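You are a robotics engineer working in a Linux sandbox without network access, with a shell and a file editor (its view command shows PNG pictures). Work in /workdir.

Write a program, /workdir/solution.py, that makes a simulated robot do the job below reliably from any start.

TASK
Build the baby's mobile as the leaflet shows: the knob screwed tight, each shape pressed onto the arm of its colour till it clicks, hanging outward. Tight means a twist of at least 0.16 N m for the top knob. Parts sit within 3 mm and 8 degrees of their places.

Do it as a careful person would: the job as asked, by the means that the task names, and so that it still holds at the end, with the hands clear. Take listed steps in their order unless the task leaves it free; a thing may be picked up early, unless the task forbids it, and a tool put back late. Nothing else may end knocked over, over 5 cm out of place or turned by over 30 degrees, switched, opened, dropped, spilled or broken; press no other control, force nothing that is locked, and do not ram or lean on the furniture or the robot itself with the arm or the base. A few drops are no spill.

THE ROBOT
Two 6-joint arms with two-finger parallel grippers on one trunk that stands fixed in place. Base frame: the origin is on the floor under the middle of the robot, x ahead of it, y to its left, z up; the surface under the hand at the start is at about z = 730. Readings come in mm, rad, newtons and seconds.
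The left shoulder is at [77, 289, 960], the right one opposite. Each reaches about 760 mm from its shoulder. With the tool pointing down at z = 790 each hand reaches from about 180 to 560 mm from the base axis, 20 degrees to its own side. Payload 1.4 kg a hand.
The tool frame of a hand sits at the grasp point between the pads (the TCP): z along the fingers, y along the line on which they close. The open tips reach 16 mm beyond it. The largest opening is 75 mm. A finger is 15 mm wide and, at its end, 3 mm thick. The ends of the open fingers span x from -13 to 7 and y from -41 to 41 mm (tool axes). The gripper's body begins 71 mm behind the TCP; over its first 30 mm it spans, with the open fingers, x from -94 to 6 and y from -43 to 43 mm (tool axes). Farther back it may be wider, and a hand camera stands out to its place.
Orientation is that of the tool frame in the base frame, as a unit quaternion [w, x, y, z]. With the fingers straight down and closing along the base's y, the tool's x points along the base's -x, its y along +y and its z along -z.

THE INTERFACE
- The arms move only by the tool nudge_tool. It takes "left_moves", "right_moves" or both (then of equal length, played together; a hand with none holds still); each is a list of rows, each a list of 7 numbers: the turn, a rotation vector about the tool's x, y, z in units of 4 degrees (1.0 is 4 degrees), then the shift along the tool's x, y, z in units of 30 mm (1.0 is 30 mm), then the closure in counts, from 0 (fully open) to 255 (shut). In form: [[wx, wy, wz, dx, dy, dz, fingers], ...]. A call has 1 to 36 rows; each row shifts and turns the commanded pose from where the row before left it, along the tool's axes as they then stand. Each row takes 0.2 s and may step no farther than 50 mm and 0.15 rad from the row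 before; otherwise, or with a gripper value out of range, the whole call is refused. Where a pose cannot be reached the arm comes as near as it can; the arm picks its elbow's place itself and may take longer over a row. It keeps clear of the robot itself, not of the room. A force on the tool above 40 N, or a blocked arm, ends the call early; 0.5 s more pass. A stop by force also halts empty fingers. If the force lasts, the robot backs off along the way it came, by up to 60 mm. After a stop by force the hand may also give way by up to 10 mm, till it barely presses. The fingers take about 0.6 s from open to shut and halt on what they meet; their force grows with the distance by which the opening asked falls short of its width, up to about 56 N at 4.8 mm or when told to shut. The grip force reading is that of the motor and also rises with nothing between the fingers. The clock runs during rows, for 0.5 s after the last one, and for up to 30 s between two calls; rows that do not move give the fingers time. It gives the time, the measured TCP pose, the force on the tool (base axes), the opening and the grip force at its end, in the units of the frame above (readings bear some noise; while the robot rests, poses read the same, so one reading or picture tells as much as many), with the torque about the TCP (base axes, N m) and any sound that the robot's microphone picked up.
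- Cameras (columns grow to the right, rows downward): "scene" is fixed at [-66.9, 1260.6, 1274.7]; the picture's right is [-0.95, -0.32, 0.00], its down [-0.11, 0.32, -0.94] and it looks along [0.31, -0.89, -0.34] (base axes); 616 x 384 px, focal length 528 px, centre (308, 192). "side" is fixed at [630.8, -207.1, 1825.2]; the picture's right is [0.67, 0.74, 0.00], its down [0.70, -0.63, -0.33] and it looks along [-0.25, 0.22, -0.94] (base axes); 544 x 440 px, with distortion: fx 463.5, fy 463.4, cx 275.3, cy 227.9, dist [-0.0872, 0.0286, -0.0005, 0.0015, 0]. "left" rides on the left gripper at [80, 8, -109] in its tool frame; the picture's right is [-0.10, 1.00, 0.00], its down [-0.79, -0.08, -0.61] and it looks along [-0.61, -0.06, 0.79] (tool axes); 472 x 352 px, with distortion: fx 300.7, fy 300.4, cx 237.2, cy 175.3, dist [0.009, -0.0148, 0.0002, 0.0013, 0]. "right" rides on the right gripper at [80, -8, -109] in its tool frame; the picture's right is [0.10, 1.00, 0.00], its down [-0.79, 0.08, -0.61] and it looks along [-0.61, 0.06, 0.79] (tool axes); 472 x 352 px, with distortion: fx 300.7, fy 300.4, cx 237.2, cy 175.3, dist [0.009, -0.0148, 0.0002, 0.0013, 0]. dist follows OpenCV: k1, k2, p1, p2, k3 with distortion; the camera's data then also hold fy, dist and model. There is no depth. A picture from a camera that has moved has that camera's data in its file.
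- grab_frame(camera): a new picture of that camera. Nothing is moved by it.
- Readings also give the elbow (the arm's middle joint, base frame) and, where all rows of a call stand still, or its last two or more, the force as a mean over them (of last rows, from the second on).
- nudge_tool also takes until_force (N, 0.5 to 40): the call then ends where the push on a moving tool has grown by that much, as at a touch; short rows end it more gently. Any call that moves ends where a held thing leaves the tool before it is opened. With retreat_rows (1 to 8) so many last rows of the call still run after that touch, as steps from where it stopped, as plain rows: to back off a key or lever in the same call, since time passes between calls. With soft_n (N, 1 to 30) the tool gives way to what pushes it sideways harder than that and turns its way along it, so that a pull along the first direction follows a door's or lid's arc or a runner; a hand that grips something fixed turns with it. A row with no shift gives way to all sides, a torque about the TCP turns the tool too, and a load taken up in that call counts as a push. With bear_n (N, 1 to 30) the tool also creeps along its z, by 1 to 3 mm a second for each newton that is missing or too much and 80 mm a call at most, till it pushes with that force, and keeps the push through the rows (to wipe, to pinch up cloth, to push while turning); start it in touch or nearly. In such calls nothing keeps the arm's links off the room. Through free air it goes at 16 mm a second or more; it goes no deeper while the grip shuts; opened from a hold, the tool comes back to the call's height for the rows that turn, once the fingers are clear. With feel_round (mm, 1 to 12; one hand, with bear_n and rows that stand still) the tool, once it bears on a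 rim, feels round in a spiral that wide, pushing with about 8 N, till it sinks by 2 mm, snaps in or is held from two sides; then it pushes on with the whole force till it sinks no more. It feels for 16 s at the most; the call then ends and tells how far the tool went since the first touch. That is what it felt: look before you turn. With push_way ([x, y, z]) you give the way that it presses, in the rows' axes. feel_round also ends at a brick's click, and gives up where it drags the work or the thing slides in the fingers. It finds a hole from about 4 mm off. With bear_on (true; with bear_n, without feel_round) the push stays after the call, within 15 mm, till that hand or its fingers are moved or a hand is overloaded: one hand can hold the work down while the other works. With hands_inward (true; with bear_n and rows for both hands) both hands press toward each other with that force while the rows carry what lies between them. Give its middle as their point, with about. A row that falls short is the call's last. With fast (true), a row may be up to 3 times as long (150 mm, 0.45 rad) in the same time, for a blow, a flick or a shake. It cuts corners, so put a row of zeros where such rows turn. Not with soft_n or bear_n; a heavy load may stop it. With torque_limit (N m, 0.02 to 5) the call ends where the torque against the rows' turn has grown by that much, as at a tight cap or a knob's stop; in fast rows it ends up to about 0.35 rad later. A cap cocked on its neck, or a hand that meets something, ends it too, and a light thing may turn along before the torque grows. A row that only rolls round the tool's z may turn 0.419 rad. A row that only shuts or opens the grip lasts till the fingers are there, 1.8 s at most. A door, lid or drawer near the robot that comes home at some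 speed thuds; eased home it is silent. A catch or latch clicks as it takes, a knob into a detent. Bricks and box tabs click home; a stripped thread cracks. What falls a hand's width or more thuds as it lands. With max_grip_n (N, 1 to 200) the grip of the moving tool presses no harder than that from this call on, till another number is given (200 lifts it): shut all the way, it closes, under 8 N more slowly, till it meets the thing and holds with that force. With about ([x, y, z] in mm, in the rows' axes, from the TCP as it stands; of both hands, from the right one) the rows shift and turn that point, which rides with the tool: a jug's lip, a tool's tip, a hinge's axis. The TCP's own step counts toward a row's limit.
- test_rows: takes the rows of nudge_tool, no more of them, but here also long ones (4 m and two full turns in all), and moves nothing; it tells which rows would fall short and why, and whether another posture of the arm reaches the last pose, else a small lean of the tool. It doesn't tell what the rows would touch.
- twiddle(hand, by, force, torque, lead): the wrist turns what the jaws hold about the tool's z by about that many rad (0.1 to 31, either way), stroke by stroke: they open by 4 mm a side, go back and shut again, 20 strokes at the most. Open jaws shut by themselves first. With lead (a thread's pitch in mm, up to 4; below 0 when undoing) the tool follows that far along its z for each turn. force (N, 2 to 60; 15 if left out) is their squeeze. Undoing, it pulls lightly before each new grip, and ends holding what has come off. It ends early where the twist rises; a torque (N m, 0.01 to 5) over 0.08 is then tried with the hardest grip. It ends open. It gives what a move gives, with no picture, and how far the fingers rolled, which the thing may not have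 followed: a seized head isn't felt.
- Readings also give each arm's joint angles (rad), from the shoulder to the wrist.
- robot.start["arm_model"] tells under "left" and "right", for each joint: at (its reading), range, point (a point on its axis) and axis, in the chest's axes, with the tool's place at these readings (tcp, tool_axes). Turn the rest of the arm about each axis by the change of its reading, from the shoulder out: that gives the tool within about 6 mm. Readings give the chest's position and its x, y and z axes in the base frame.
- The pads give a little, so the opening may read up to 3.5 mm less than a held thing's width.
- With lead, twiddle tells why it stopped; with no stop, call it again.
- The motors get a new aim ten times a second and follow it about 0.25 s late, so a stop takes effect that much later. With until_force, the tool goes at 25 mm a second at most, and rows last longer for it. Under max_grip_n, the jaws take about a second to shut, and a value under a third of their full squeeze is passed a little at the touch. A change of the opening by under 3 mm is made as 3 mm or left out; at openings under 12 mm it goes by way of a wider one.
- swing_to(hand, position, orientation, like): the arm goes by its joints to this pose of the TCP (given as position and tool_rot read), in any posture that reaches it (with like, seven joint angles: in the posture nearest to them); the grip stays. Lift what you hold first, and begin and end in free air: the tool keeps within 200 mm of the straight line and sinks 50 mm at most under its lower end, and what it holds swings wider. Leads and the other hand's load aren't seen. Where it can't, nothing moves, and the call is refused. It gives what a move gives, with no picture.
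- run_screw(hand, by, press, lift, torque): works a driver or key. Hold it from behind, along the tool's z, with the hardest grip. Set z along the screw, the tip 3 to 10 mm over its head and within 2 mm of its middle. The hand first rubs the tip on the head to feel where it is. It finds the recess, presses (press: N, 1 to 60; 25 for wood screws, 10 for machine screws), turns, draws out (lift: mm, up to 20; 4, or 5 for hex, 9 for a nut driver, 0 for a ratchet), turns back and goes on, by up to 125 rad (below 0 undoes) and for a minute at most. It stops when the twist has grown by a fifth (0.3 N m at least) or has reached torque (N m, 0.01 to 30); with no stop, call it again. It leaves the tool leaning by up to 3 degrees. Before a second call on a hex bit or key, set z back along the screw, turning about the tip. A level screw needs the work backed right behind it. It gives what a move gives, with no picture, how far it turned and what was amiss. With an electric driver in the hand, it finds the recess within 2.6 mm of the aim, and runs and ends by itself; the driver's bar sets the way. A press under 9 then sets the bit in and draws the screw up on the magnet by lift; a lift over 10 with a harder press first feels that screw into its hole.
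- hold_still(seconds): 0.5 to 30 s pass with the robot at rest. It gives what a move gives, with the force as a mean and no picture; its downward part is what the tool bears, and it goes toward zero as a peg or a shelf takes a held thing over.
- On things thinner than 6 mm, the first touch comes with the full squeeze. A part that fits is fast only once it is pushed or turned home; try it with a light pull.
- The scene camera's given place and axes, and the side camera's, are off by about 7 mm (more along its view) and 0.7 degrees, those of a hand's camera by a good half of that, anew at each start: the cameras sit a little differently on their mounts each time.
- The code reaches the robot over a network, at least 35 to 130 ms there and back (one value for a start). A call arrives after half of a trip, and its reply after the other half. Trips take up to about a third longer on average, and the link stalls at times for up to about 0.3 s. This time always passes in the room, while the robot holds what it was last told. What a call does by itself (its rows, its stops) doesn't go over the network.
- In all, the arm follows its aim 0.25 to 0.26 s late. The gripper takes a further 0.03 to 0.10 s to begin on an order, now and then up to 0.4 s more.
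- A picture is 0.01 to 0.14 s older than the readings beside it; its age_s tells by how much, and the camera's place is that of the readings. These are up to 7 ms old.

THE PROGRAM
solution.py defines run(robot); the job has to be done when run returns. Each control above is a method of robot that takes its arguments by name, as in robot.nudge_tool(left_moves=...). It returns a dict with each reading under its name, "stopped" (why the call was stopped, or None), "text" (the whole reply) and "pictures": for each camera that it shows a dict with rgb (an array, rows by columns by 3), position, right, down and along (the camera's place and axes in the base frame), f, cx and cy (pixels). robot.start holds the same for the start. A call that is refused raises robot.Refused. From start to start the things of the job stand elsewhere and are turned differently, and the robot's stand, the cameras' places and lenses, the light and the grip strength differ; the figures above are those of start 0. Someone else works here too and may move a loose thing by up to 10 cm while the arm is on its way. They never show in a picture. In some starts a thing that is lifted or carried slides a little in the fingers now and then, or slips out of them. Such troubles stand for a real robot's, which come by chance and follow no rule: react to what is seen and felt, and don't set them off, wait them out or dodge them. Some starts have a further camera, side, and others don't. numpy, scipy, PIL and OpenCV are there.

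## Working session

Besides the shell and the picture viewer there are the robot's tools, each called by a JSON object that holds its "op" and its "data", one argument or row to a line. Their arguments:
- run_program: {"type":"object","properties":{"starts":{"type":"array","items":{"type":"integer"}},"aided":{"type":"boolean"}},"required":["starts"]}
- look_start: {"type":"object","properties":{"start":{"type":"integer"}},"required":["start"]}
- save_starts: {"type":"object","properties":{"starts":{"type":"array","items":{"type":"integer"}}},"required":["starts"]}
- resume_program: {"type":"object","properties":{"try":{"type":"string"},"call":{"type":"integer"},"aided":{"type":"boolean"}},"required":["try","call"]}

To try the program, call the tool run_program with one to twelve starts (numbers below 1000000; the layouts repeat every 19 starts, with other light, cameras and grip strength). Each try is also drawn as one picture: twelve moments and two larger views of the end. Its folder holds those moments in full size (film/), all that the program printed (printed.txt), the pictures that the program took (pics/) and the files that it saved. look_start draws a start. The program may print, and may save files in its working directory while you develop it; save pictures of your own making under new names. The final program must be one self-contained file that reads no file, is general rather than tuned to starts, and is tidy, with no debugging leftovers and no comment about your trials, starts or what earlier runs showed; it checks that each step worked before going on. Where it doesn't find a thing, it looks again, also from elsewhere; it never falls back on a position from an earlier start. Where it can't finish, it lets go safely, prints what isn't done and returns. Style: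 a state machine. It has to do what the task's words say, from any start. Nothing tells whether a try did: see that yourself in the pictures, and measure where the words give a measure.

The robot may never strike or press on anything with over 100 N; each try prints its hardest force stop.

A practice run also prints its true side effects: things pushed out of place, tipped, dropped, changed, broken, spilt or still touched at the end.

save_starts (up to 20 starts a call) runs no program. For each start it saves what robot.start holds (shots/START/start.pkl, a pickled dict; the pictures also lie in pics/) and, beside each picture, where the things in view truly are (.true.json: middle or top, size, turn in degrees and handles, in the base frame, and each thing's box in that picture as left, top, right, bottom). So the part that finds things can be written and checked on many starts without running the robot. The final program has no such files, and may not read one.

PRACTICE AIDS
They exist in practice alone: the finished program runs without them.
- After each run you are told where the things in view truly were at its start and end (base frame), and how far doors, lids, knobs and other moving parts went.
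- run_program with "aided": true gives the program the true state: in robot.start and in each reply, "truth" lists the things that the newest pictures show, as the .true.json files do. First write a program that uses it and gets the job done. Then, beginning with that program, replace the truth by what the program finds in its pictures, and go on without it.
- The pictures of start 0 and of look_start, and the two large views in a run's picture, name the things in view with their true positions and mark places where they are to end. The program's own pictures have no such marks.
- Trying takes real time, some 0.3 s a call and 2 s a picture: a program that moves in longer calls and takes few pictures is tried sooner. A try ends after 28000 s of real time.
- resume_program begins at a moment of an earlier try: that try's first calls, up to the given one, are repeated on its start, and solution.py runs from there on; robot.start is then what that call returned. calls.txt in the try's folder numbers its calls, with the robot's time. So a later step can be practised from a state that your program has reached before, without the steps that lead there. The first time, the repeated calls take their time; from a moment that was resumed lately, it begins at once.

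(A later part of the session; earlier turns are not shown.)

```bash
cd /workdir && export OMP_NUM_THREADS=1 && cat > dev/g3.py <<'E'
exec(open('dev/km3.py').read().split("if __name__")[0])
exec(open('dev/cal2.py').read().replace("OBJ[k]['m']","p.m").replace("campri=(30,.2)","campri=(1e-3,1e-6)"))
def fingermask(p):
    m=np.zeros((p.h,p.w),np.uint8);m[265:]=1;return m
import glob
ZS=[16,9,-3,-20,-40,-56]
G={}
for i,(xf,xb,yi,yo) in enumerate([(7,-3,0,2.5),(7,-10,0,4.5),(7,-20,0,8),(7.5,-36,0,13),(8,-60,1.5,20),(8.5,-95,2.5,24)]): G.update({f'f{i}':xf,f'g{i}':xf,f'b{i}':xb,f'i{i}':yi,f'j{i}':yi,f'o{i}':yo,f'z{i}':ZS[i]})
def finger(G,op):
    R=[np.array([(G[f'b{i}'],G[f'j{i}'],G[f'z{i}']),(G[f'f{i}'],G[f'i{i}'],G[f'z{i}']),(G[f'g{i}'],G[f'o{i}'],G[f'z{i}']),(G[f'b{i}'],G[f'o{i}'],G[f'z{i}'])])+[0,op/2,0] for i in range(5,-1,-1)]
    return Model([(loft(R),'dark'),(loft([r[::-1]*[1,-1,1] for r in R]),'dark')],3)
pics=[];OBJ={}
def add(p,key,op,sig,x=np.zeros(6)):
    p.T0=np.eye(4);p.T=np.eye(4);p.m=op;p.objs=[key];pics.append(p)
    T=inv(T4(*camT(key[1]))@ex(x))
    if key not in OBJ: OBJ[key]=dict(T=T,T0=T.copy(),sig=sig)
X={k:fit(k,['off','g','e','base'])[0][:6] for k in D}
for i,p in load('007_start13').items():
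    if p.o['tag'] in('own','stand'): add(p,('start13',p.side),p.o['both'][p.side+'_opening'],[.7]*3+[.002]*3,X['start13',p.side])
for st in ('start3','start18'):
    for i,p in list(load('004_'+st).items())[::8]: add(p,(st,p.side),74.9,[.7]*3+[.002]*3,X[st,p.side])
for s in range(19):
    if s in(3,13,18): continue
    d=pickle.load(open(f'shots/{s}/start.pkl','rb'))
    for side in SG: add(Pic(d['pictures'][side],side),(s,side),74.9,[2.5]*3+[.005]*3)
ops={p.m for p in pics};build=lambda G:{o:finger(G,o) for o in ops}
# coarse start for the uncalibrated cameras
M=build(G)
for p in pics:
    o=OBJ[p.objs[0]]
    if isinstance(p.objs[0][0],int):
        R=render(p,[(M[p.m],o['T'])],20)!=255;hsv=cv2.cvtColor(p.im/255,cv2.COLOR_RGB2HSV);g=(p.im[...,1]-p.im[...,0])/(p.im.sum(2)+10)
        b=np.where((hsv[...,2]<.3)&(g<.04),1,-1).astype(np.float32);b[265:]=0
        sc=cv2.matchTemplate(R.astype(np.float32),b,cv2.TM_CCORR);y,x=np.unravel_index(sc.argmax(),sc.shape);o['T']=T4([(20-x)*.33,(20-y)*.33,0],np.eye(3))@o['T']
bundle(pics,OBJ,G,[],build,(5,4,3))
free=[k for k in G if k not in('i0','j0','z1','z2','z3','z4','z5','z0')]
bundle(pics,OBJ,G,free,build,(4,3,3,2,2,1.2,1,.8),gsig=.5)
M=build(G)
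E=np.array([ln(inv(T4(*camT(k[1])))@inv(o['T'])) for k,o in OBJ.items()])*[1,1,1,57.3,57.3,57.3];print('mean',E.mean(0),'sd',E.std(0));print(E[:6]);print(np.array([X[k] for k in list(OBJ)[:6]])*[1,1,1,57.3,57.3,57.3])
print(np.array([p.res for p in pics]))
print([[round(float(G[f'{a}{i}']),1) for a in 'zbfgjio'] for i in range(6)])
pickle.dump(G,open('dev/g3.pkl','wb'))
for p in pics: p.raw=(255*(p.raw/255.)**.6).astype(np.uint8)
mont([draw(p,[(M[p.m],OBJ[p.objs[0]]['T'])],2,(60,110,420,330)) for p in [pics[i] for i in (0,3,5,11,-1,-6)]],'v/a.png',2)
E
time python3 dev/g3.py | tail -n +7| cut -c1-700
```

```text
5 2.342 [1.06 0.  ] | 4 1.2 [1.22 0.  ] | 3 0.99 [1.14 0.  ] | 
{}
4 1.393 [0.65 0.  ] | 3 0.352 [0.42 0.  ] | 3 0.207 [0.32 0.  ] | 2 0.189 [0.24 0.  ] | 2 0.171 [0.21 0.  ] | 1.2 0.22 [0.18 0.  ] | 1 0.18 [0.16 0.  ] | 0.8 0.169 [0.15 0.  ] | 
{'f0': 6.46, 'g0': 6.67, 'b0': -3.91, 'o0': 2.71, 'f1': 7.04, 'g1': 7.38, 'b1': -10.69, 'i1': -0.15, 'j1': -0.07, 'o1': 3.54, 'f2': 7.19, 'g2': 5.01, 'b2': -21.01, 'i2': 0.09, 'j2': 0.19, 'o2': 7.19, 'f3': 8.28, 'g3': 7.88, 'b3': -36.49, 'i3': 0.52, 'j3': 1.34, 'o3': 9.89, 'f4': 8.52, 'g4': 6.98, 'b4': -59.73, 'i4': 1.6, 'j4': 2.96, 'o4': 19.51, 'f5': 8.49, 'g5': 9.4, 'b5': -95.0, 'i5': 2.63, 'j5': 2.43, 'o5': 23.09}
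mean [-0.55 -1.35 -0.29 -0.02  0.05 -0.01] sd [2.61 2.06 4.87 0.23 0.21 0.26]
[[-2.39 -4.75  1.93 -0.27  0.03  0.05]
 [ 1.67  0.46 -1.05  0.12  0.37 -0.28]
 [-1.53 -1.6  -2.1   0.19 -0.04 -0.48]
 [ 0.65 -3.93  2.81  0.1  -0.17  0.45]
 [ 0.95 -0.97  0.25 -0.53  0.21  0.1 ]
 [-0.52 -4.56  1.77 -0.13 -0.16 -0.2 ]]
[[-1.5  -3.3   0.7  -0.36 -0.11  0.44]
 [ 1.2   1.15 -1.79  0.04  0.55 -0.31]
 [-0.43 -0.62 -2.28  0.2  -0.39  0.  ]
 [-0.17 -1.5   1.71  0.14  0.16  0.21]
 [ 0.44  0.51 -1.01 -0.54  0.31 -0.3 ]
 [-0.08 -2.75  0.69 -0.15 -0.16  0.17]]
[0.14 0.2  0.27 0.36 0.37 0.76 0.14 0.16 0.16 0.2  0.21 0.32 0.27 0.3  0.32 0.93 0.19 0.18 0.19 0.24 0.17 0.14 0.17 0.15 0.13 0.16 0.13 0.15 0.12 0.16 0.16 0.14 0.15 0.13 0.15 0.17 0.17 0.16 0.19
 0.17 0.15 0.18 0.14 0.14 0.15 0.18 0.13 0.13 0.13 0.19 0.15 0.18 0.19 0.14 0.16 0.16 0.1  0.14 0.13 0.18 0.13 0.18 0.17 0.17 0.17 0.16 0.15 0.15 0.17 0.14 0.17 0.23 0.11 0.18]
[[16.0, -3.9, 6.5, 6.7, 0.0, 0.0, 2.7], [9.0, -10.7, 7.0, 7.4, -0.1, -0.1, 3.5], [-3.0, -21.0, 7.2, 5.0, 0.2, 0.1, 7.2], [-20.0, -36.5, 8.3, 7.9, 1.3, 0.5, 9.9], [-40.0, -59.7, 8.5, 7.0, 3.0, 1.6, 19.5], [-56.0, -95.0, 8.5, 9.4, 2.4, 2.6, 23.1]]
real	0m5.330s
user	0m5.002s
sys	0m0.318s
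```

View /workdir/v/a.png

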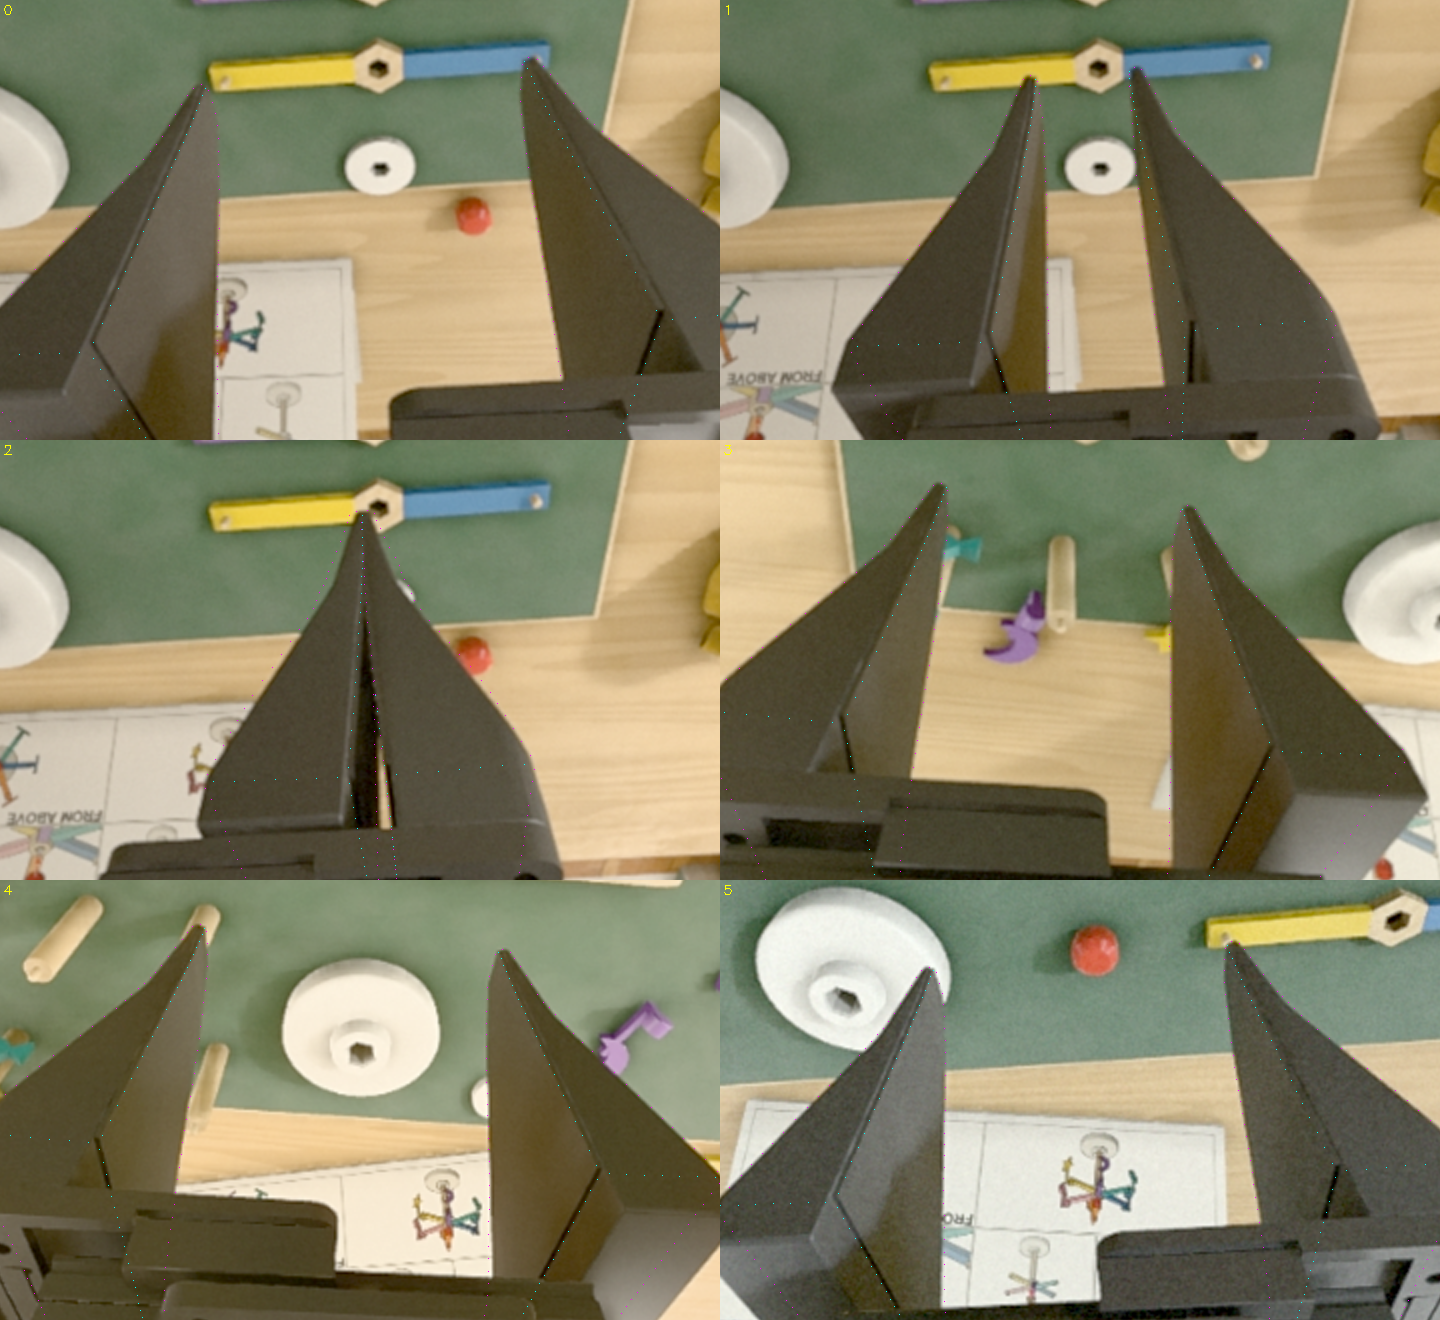

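```bash
cd /workdir && export OMP_NUM_THREADS=1 && python3 - <<'E'
s=open('dev/g3.py').read()
s=s.replace("+[0,op/2,0] for","+[0,op/2+G['ks']*(op-75)/75,0] for").replace("(loft(R),'dark'),(loft([r[::-1]*[1,-1,1] for r in R]),'dark')","(loft([r+[G['dx'],G['y0'],G['dz']] for r in R]),'dark'),(loft([r[::-1]*[1,-1,1]+[-G['dx'],G['y0'],-G['dz']] for r in R]),'dark')").replace("G={}\n","G=dict(ks=0,y0=0,dx=0,dz=0)\n")
s=s.replace("bundle(pics,OBJ,G,free,build,(4,3,3,2,2,1.2,1,.8),gsig=.5)","for k in range(4): bundle(pics,OBJ,G,free,build,(4,3,3,2,2,1.2,1,.8)[2*k:],gsig=.5)").replace("'z1','z2','z3','z4','z5','z0'","'z5','z0'")
s=s.replace("print(E[:6]);print(","print(E[:16]);(")
open('dev/g3.py','w').write(s)
E
python3 dev/g3.py | tail -n 24| cut -c1-200
```

```text
2 0.131 [0.12 0.  ] | 1.2 0.142 [0.11 0.  ] | 1 0.119 [0.11 0.  ] | 0.8 0.115 [0.11 0.  ] | 
{'ks': 0.08, 'y0': 0.26, 'dx': -0.02, 'dz': 0.02, 'f0': 6.88, 'g0': 6.67, 'b0': -4.0, 'o0': 2.85, 'f1': 6.94, 'g1': 7.11, 'b1': -14.83, 'i1': -0.04, 'j1': 0.06, 'o1': 4.45, 'z1': 5.1, 'f2': 7.31, 'g2'
1 0.143 [0.09 0.  ] | 0.8 0.105 [ 0.11 -0.  ] | 
{'ks': 0.02, 'y0': 0.25, 'dx': -0.02, 'dz': 0.0, 'f0': 6.68, 'g0': 6.55, 'b0': -4.2, 'o0': 2.83, 'f1': 6.9, 'g1': 7.01, 'b1': -15.59, 'i1': -0.06, 'j1': 0.02, 'o1': 4.6, 'z1': 3.98, 'f2': 7.11, 'g2': 
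mean [-0.36 -1.4  -0.17 -0.03  0.08 -0.01] sd [2.62 2.1  4.84 0.24 0.19 0.26]
[[-2.36 -4.79  1.97 -0.28  0.12  0.02]
 [ 1.94  0.51 -1.01  0.13  0.35 -0.25]
 [-1.35 -1.69 -1.94  0.18 -0.01 -0.5 ]
 [ 0.62 -3.94  2.96  0.1  -0.07  0.44]
 [ 1.52 -1.04  0.31 -0.55  0.1   0.13]
 [-0.45 -4.66  1.93 -0.17 -0.09 -0.19]
 [-2.57 -1.15  0.14 -0.04  0.17  0.09]
 [-2.18  0.74  1.2  -0.02 -0.02 -0.09]
 [-1.3  -3.77 -1.2  -0.25  0.12 -0.01]
 [ 5.45  3.88 -0.    0.18 -0.17  0.04]
 [-2.66 -1.37  2.16 -0.14 -0.35 -0.05]
 [ 1.46 -2.32 -1.29  0.15  0.08  0.15]
 [ 0.9  -2.46 -1.85 -0.14  0.3   0.01]
 [ 1.79 -2.12  1.41 -0.15  0.3  -0.16]
 [-0.92  0.41  4.14 -0.11  0.29  0.48]
 [-2.53  0.71 -6.8  -0.02 -0.04 -0.37]]
[0.12 0.12 0.15 0.18 0.21 0.82 0.12 0.11 0.11 0.15 0.15 0.19 0.14 0.2  0.19 1.19 0.14 0.15 0.14 0.13 0.08 0.1  0.08 0.08 0.08 0.09 0.09 0.09 0.08 0.08 0.09 0.08 0.1  0.09 0.11 0.1  0.08 0.09 0.09
 0.09 0.07 0.09 0.1  0.08 0.09 0.15 0.13 0.09 0.06 0.1  0.08 0.15 0.11 0.09 0.1  0.12 0.09 0.1  0.08 0.09 0.1  0.11 0.16 0.09 0.09 0.09 0.09 0.09 0.1  0.09 0.11 0.15 0.09 0.09]
[[16.0, -4.2, 6.7, 6.5, 0.0, 0.0, 2.8], [4.0, -15.6, 6.9, 7.0, 0.0, -0.1, 4.6], [-10.9, -28.4, 7.1, 6.8, 0.8, 0.6, 7.5], [-17.8, -35.8, 7.8, 6.9, 1.5, 0.7, 10.2], [-48.2, -58.9, 7.1, 7.1, 1.9, 3.0, 22
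```

```bash
cd /workdir && export OMP_NUM_THREADS=1 && python3 -c "
import pickle
G=pickle.load(open('dev/g3.pkl','rb'));print([[round(float(G[f'{a}{i}']),1) for a in 'zbfgjio'] for i in range(6)])" && python3 - <<'E'
import json,glob,numpy as np
for s in range(19):
    T={}
    for f in glob.glob(f'/workdir/shots/{s}/pics/*.true.json'):
        for t in json.load(open(f))['things']: T[t['name']]=t
    b=T['green project board'];l=T['baby mobile leaflet'];o=[(n,t['centre'],t['size']) for n,t in T.items() if not any(k in n for k in('arm','hanging','board','leaflet','foot','mast','disc','knob'))]
    print(s,b['centre'][:2],b['yaw'],'leaf',np.subtract(l['centre'],b['centre'])[:2],l['yaw'],l['tilt'],l['size'] if s<2 else '',o)
E
cat > dev/st.py <<'E'
__name__='x';exec(open('dev/g1.py').read())
d=pickle.load(open('shots/0/start.pkl','rb'));ims=[]
def boxd(p,b,sc):
    im=cv2.resize(gam(p),None,fx=sc,fy=sc);V=np.array([[x,y,z] for x in b[0] for y in b[1] for z in b[2]],float)
    for i in range(8):
        for k in (1,2,4):
            if not i&k:
                X=ap(inv(p.T),np.linspace(V[i],V[i|k],60));X=X[(X[:,2]>20)&(np.abs(X[:,:2]).max(1)<X[:,2])]
                for u in p.px(X): cv2.circle(im,tuple(((u+.5)*sc).astype(int).tolist()),1,(0,0,255),-1)
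    return im
B=[(-100,130),(-400,400),(850,900)]
ims=[boxd(Pic(d['pictures']['scene']),B,1.3),boxd(Pic(d['pictures']['side']),B,1.3),boxd(P[19],B,1.5),boxd(P[44],B,1.5),boxd(P[55],B,1.5),boxd(P[26],B,1.5)]
mont(ims,'v/a.png',3,.8)
E
python3 dev/st.py >/dev/null
```

```text
[[16.0, -4.2, 6.7, 6.5, 0.0, 0.0, 2.8], [4.0, -15.6, 6.9, 7.0, 0.0, -0.1, 4.6], [-10.9, -28.4, 7.1, 6.8, 0.8, 0.6, 7.5], [-17.8, -35.8, 7.8, 6.9, 1.5, 0.7, 10.2], [-48.2, -58.9, 7.1, 7.1, 1.9, 3.0, 22.7], [-56.0, -95.0, 10.1, 7.2, 2.1, 1.8, 23.5]]Traceback (most recent call last):
  File "<stdin>", line 6, in <module>
KeyError: 'baby mobile leaflet'
```

```bash
cd /workdir && export OMP_NUM_THREADS=1 && python3 - <<'E'
import json,glob,numpy as np
for s in range(19):
    T={}
    for f in glob.glob(f'/workdir/shots/{s}/pics/*.true.json'):
        for t in json.load(open(f))['things']: T[t['name']]=t
    b=T['green project board'];l=T.get('baby mobile leaflet');o=[(n,t['centre'],t['size']) for n,t in T.items() if not any(k in n for k in('arm','hanging','board','leaflet','foot','mast','disc','knob'))]
    print(s,b['centre'][:2],b['yaw'],'leaf',l and (l['centre'],np.subtract(l['centre'],b['centre'])[:2],l['yaw'],l['tilt'],l['size']),o)
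E
python3 -c "
from mont import mont
import glob,cv2
mont([cv2.imread(f'shots/{s}/pics/000_scene.png')[60:384,0:450] for s in range(1,19)],'v/b.png',6,.68,list(range(1,19)))"
```

```text
0 [421.0, 70.0] -92.0 leaf None []
1 [417.0, 1.0] -91.0 leaf None []
2 [425.0, -85.0] -90.0 leaf None []
3 [427.0, 119.0] -90.0 leaf None []
4 [417.0, -14.0] -92.0 leaf None []
5 [372.0, 2.0] -88.0 leaf ([703.0, 71.0, 863.0], array([331.,  69.]), -84.0, 0, [420.0, 193.0, 265.0]) []
6 [375.0, -135.0] -90.0 leaf None []
7 [427.0, 8.0] -89.0 leaf None []
8 [416.0, -148.0] -92.0 leaf None []Traceback (most recent call last):
  File "<stdin>", line 6, in <module>
KeyError: 'size'
```

View /workdir/v/a.png

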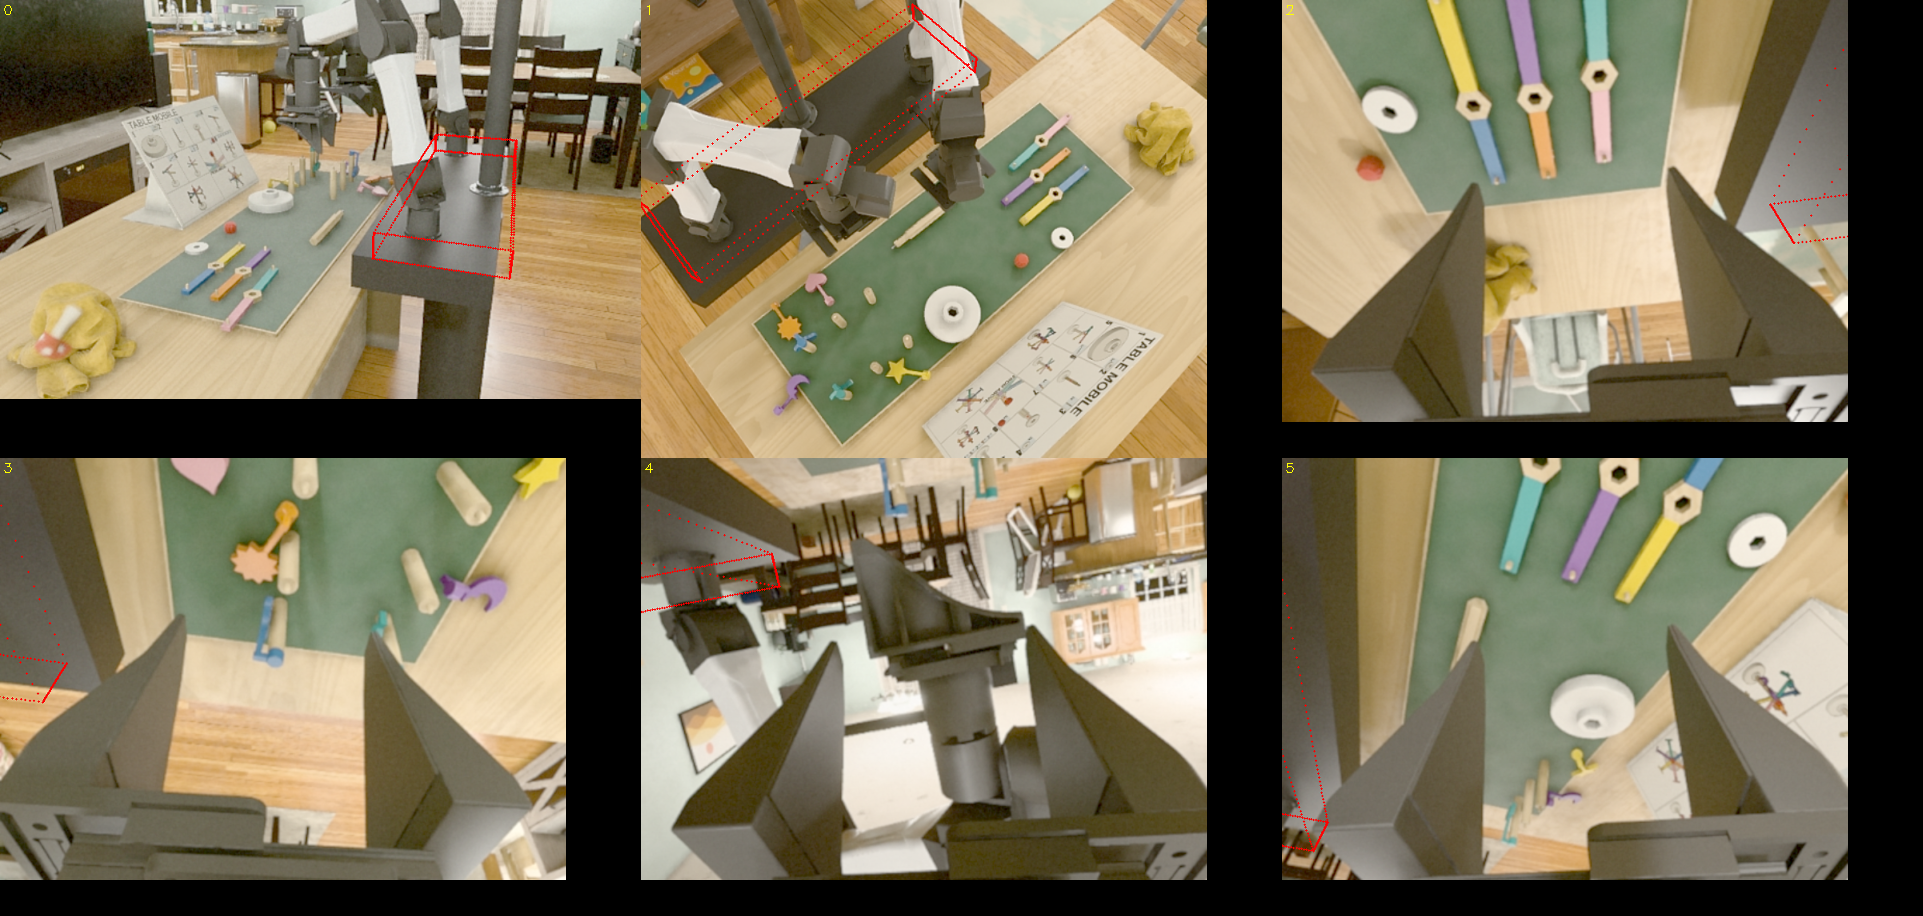

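```bash
cd /workdir && export OMP_NUM_THREADS=1 && cat > dev/st2.py <<'E'
__name__='x';exec(open('dev/g1.py').read())
d=pickle.load(open('shots/0/start.pkl','rb'));S=Pic(d['pictures']['scene']);D2=Pic(d['pictures']['side'])
obs=[(S,(338.5,248),1,0),(S,(338.5,275),1,1),(D2,(352/1.04,67/1.04),1,0),(P[19],(451/1.2,236/1.2),1,0),(P[44],(82/1.2,228/1.2),-1,0),(P[44],(124/1.2,213/1.2),-1,1),(P[55],((790-641)/1.2,(546-458)/1.2),-1,0)]
f=lambda v:np.concatenate([p.px(ap(inv(p.T),np.array([[v[0],v[1]*s,v[2+b]]])))[0]-u for p,u,s,b in obs])
s=least_squares(f,[170,400,850,800],loss='soft_l1');print(s.x,s.fun)
E
python3 dev/st2.py | tail -1; cat shots/9/pics/000_scene.true.json | python3 -c "
import json,sys
print([t for t in json.load(sys.stdin)['things'] if 'shirt' in t['name'] or 'leaf' in t['name']])"; grep -h -o '"name": "[^"]*"' shots/*/pics/*.true.json | sort | uniq -c | sort -n | head -5
```

```text
[154.08 445.12 849.59 814.24] [  0.16   8.99  -0.23  -0.33   0.87   0.69   2.06  -2.95  15.19   5.55 -10.24  -1.27   5.24   7.11]
[{'name': 'toddler t-shirt', 'centre': [508.0, 538.0, 765.0], 'corners': [[581.0, 462.0, 742.0], [599.0, 585.0, 732.0], [467.0, 642.0, 738.0], [426.0, 484.0, 737.0]], 'top_z': 850.0, 'own_corners': [[415.0, 514.0, 734.0], [508.0, 508.0, 731.0], [584.0, 473.0, 733.0], [476.0, 633.0, 731.0]], 'lies_open': 0.22, 'neck': [599.0, 579.0, 739.0], 'box': [318, 127, 383, 174]}]
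     12 "name": "baby mobile leaflet"
     12 "name": "toddler t-shirt"
     76 "name": "blue hanging cloud"
     76 "name": "green project board"
     76 "name": "hub disc"
```

View /workdir/v/b.png

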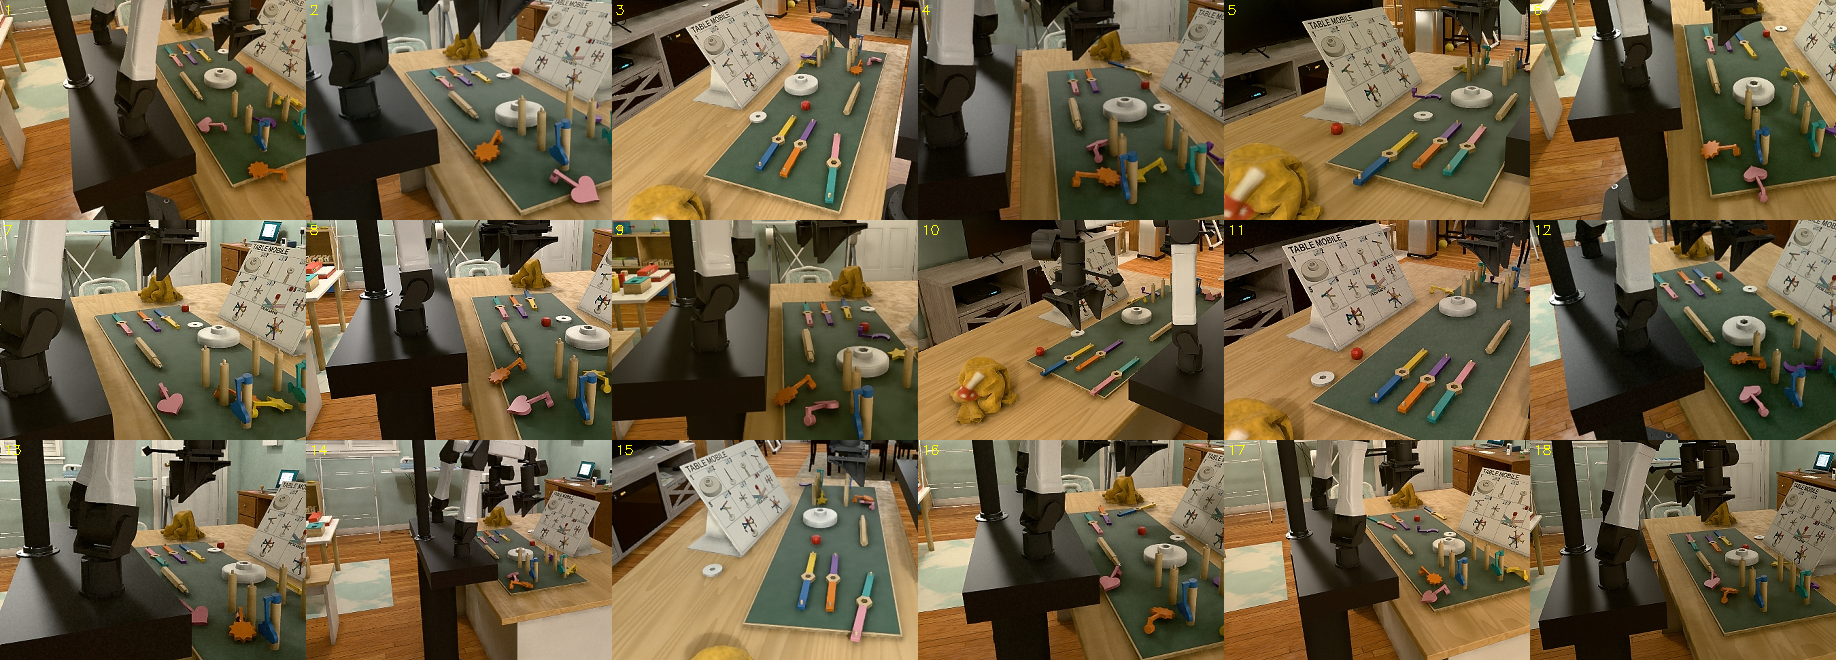

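```bash
cd /workdir && export OMP_NUM_THREADS=1
cat > dev/k5.py <<'E'
exec(open('dev/km3.py').read().split("if __name__")[0])
np.set_printoptions(precision=3)
Z=[]
for k in D:
    x=fit(k,['off','g','base'])[0];Z.append(np.r_[x[6:9],np.degrees(x[9:12]),np.degrees(x[22:])])
np.set_printoptions(precision=2);print(np.array(Z))
for run in ('004_start13','004_start3','004_start18'):
  L=pickle.load(open(f'runs/{run}/log.pkl','rb'))
  for side in SG:
    R=[];last=None
    for e in L:
        if e[0]=='go' and e[1]==side:
            qc=ik(side,e[2],e[3]);q=ik(side,np.array(e[4][side+'_position']),q2R(e[4][side+'_tool_rot']))
            if last is not None: R.append((qc-q,grav(side,q),np.sign(qc-last),q))
            last=qc
    E,Gv,S,Q=(np.array(a) for a in zip(*R));o=[]
    for j in range(6):
        A=np.c_[np.ones(len(E)),Gv[:,j],S[:,j]];c=np.linalg.lstsq(A,E[:,j]*1e3,rcond=None)[0];o.append('%5.1f %5.1f %4.1f (%3.1f)'%(*c,np.std(A@c-E[:,j]*1e3)))
    print(' | '.join(o))
print(Gv.mean(0),Gv.std(0))
E
python3 dev/k5.py | tail -13
```

```text
[[15.36 -0.27 -5.82  0.1  -1.03 -0.    0.09  0.33 -0.1   3.56  0.24  1.55  0.    0.04  0.08  0.62  1.32  0.  ]
 [ 6.34  2.54 -2.42 -0.27 -0.63 -0.01 -0.27  0.12  0.29  1.64 -0.2  -1.26  0.    0.04 -0.08  0.6   1.22 -0.  ]
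 [ 0.21  1.4  -1.56  0.02 -0.42  0.02 -0.43  0.21 -0.46  0.31 -1.77 -1.14  0.    0.01  0.04  0.8   1.21  0.  ]
 [ 0.65 -0.9  -3.02 -0.04 -1.12  0.01  0.25  1.28 -1.48  0.88  0.65 -0.08  0.   -0.    0.16  0.21  1.26 -0.  ]
 [-8.58 -0.12  1.05 -0.16 -0.33 -0.02  0.57 -0.29  0.33 -2.59  2.34  2.81  0.    0.04  0.05  0.34  0.71  0.  ]
 [ 4.06 -1.97 -4.59 -0.07 -0.89  0.01  0.33  0.26 -0.5   1.11  0.92  2.03  0.    0.03  0.11  0.09  1.01 -0.  ]]
  2.8   0.0  1.1 (3.0) |   0.7   0.0  4.3 (4.3) | -18.4   2.5  1.9 (7.8) |   3.8 -14.2  7.6 (5.3) |   1.0 -15.1  9.3 (3.7) |   2.3   0.0 11.1 (4.8)
 -2.1   0.0  1.9 (3.7) |   0.9  -0.5  3.5 (4.9) |  53.6 -10.3  1.0 (8.2) |  -0.5  -1.8  9.6 (6.3) |  -0.8 -16.6 10.4 (3.4) |  -3.3   0.0 12.4 (4.9)
  0.7   0.0 -0.3 (2.8) |   4.3  -0.2  4.1 (3.4) |  21.1  -5.2  2.6 (4.1) |   0.4   4.6  7.4 (4.9) |   0.5  -7.9 10.8 (3.5) |   0.8   0.0 13.0 (6.7)
 -2.6   0.0 -0.2 (2.0) |  -3.6   0.7  4.1 (5.3) | -30.8   5.2  0.6 (10.3) |   3.1  -5.4 10.8 (6.4) |   1.1  -1.7 10.6 (3.6) |  -0.7  -0.0 12.2 (3.3)
 -1.0   0.0  0.1 (1.7) |  -6.6   1.0  3.2 (2.7) |  22.8  -5.8  3.0 (4.7) |   4.8  -7.0  9.5 (4.3) |  -0.5  -6.5  9.1 (3.3) |   0.6   0.0 14.3 (3.0)
 -0.9   0.0  0.7 (1.6) |  -1.1   0.2  4.7 (3.7) | -34.0   6.2  2.6 (6.8) |   0.3  -4.6  8.8 (6.2) |   0.4 -16.0  9.9 (2.6) |  -1.7   0.0 10.7 (3.4)
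[ 0.    9.1   5.08  0.31 -0.01  0.  ] [0.   1.41 0.19 0.21 0.1  0.  ]
```

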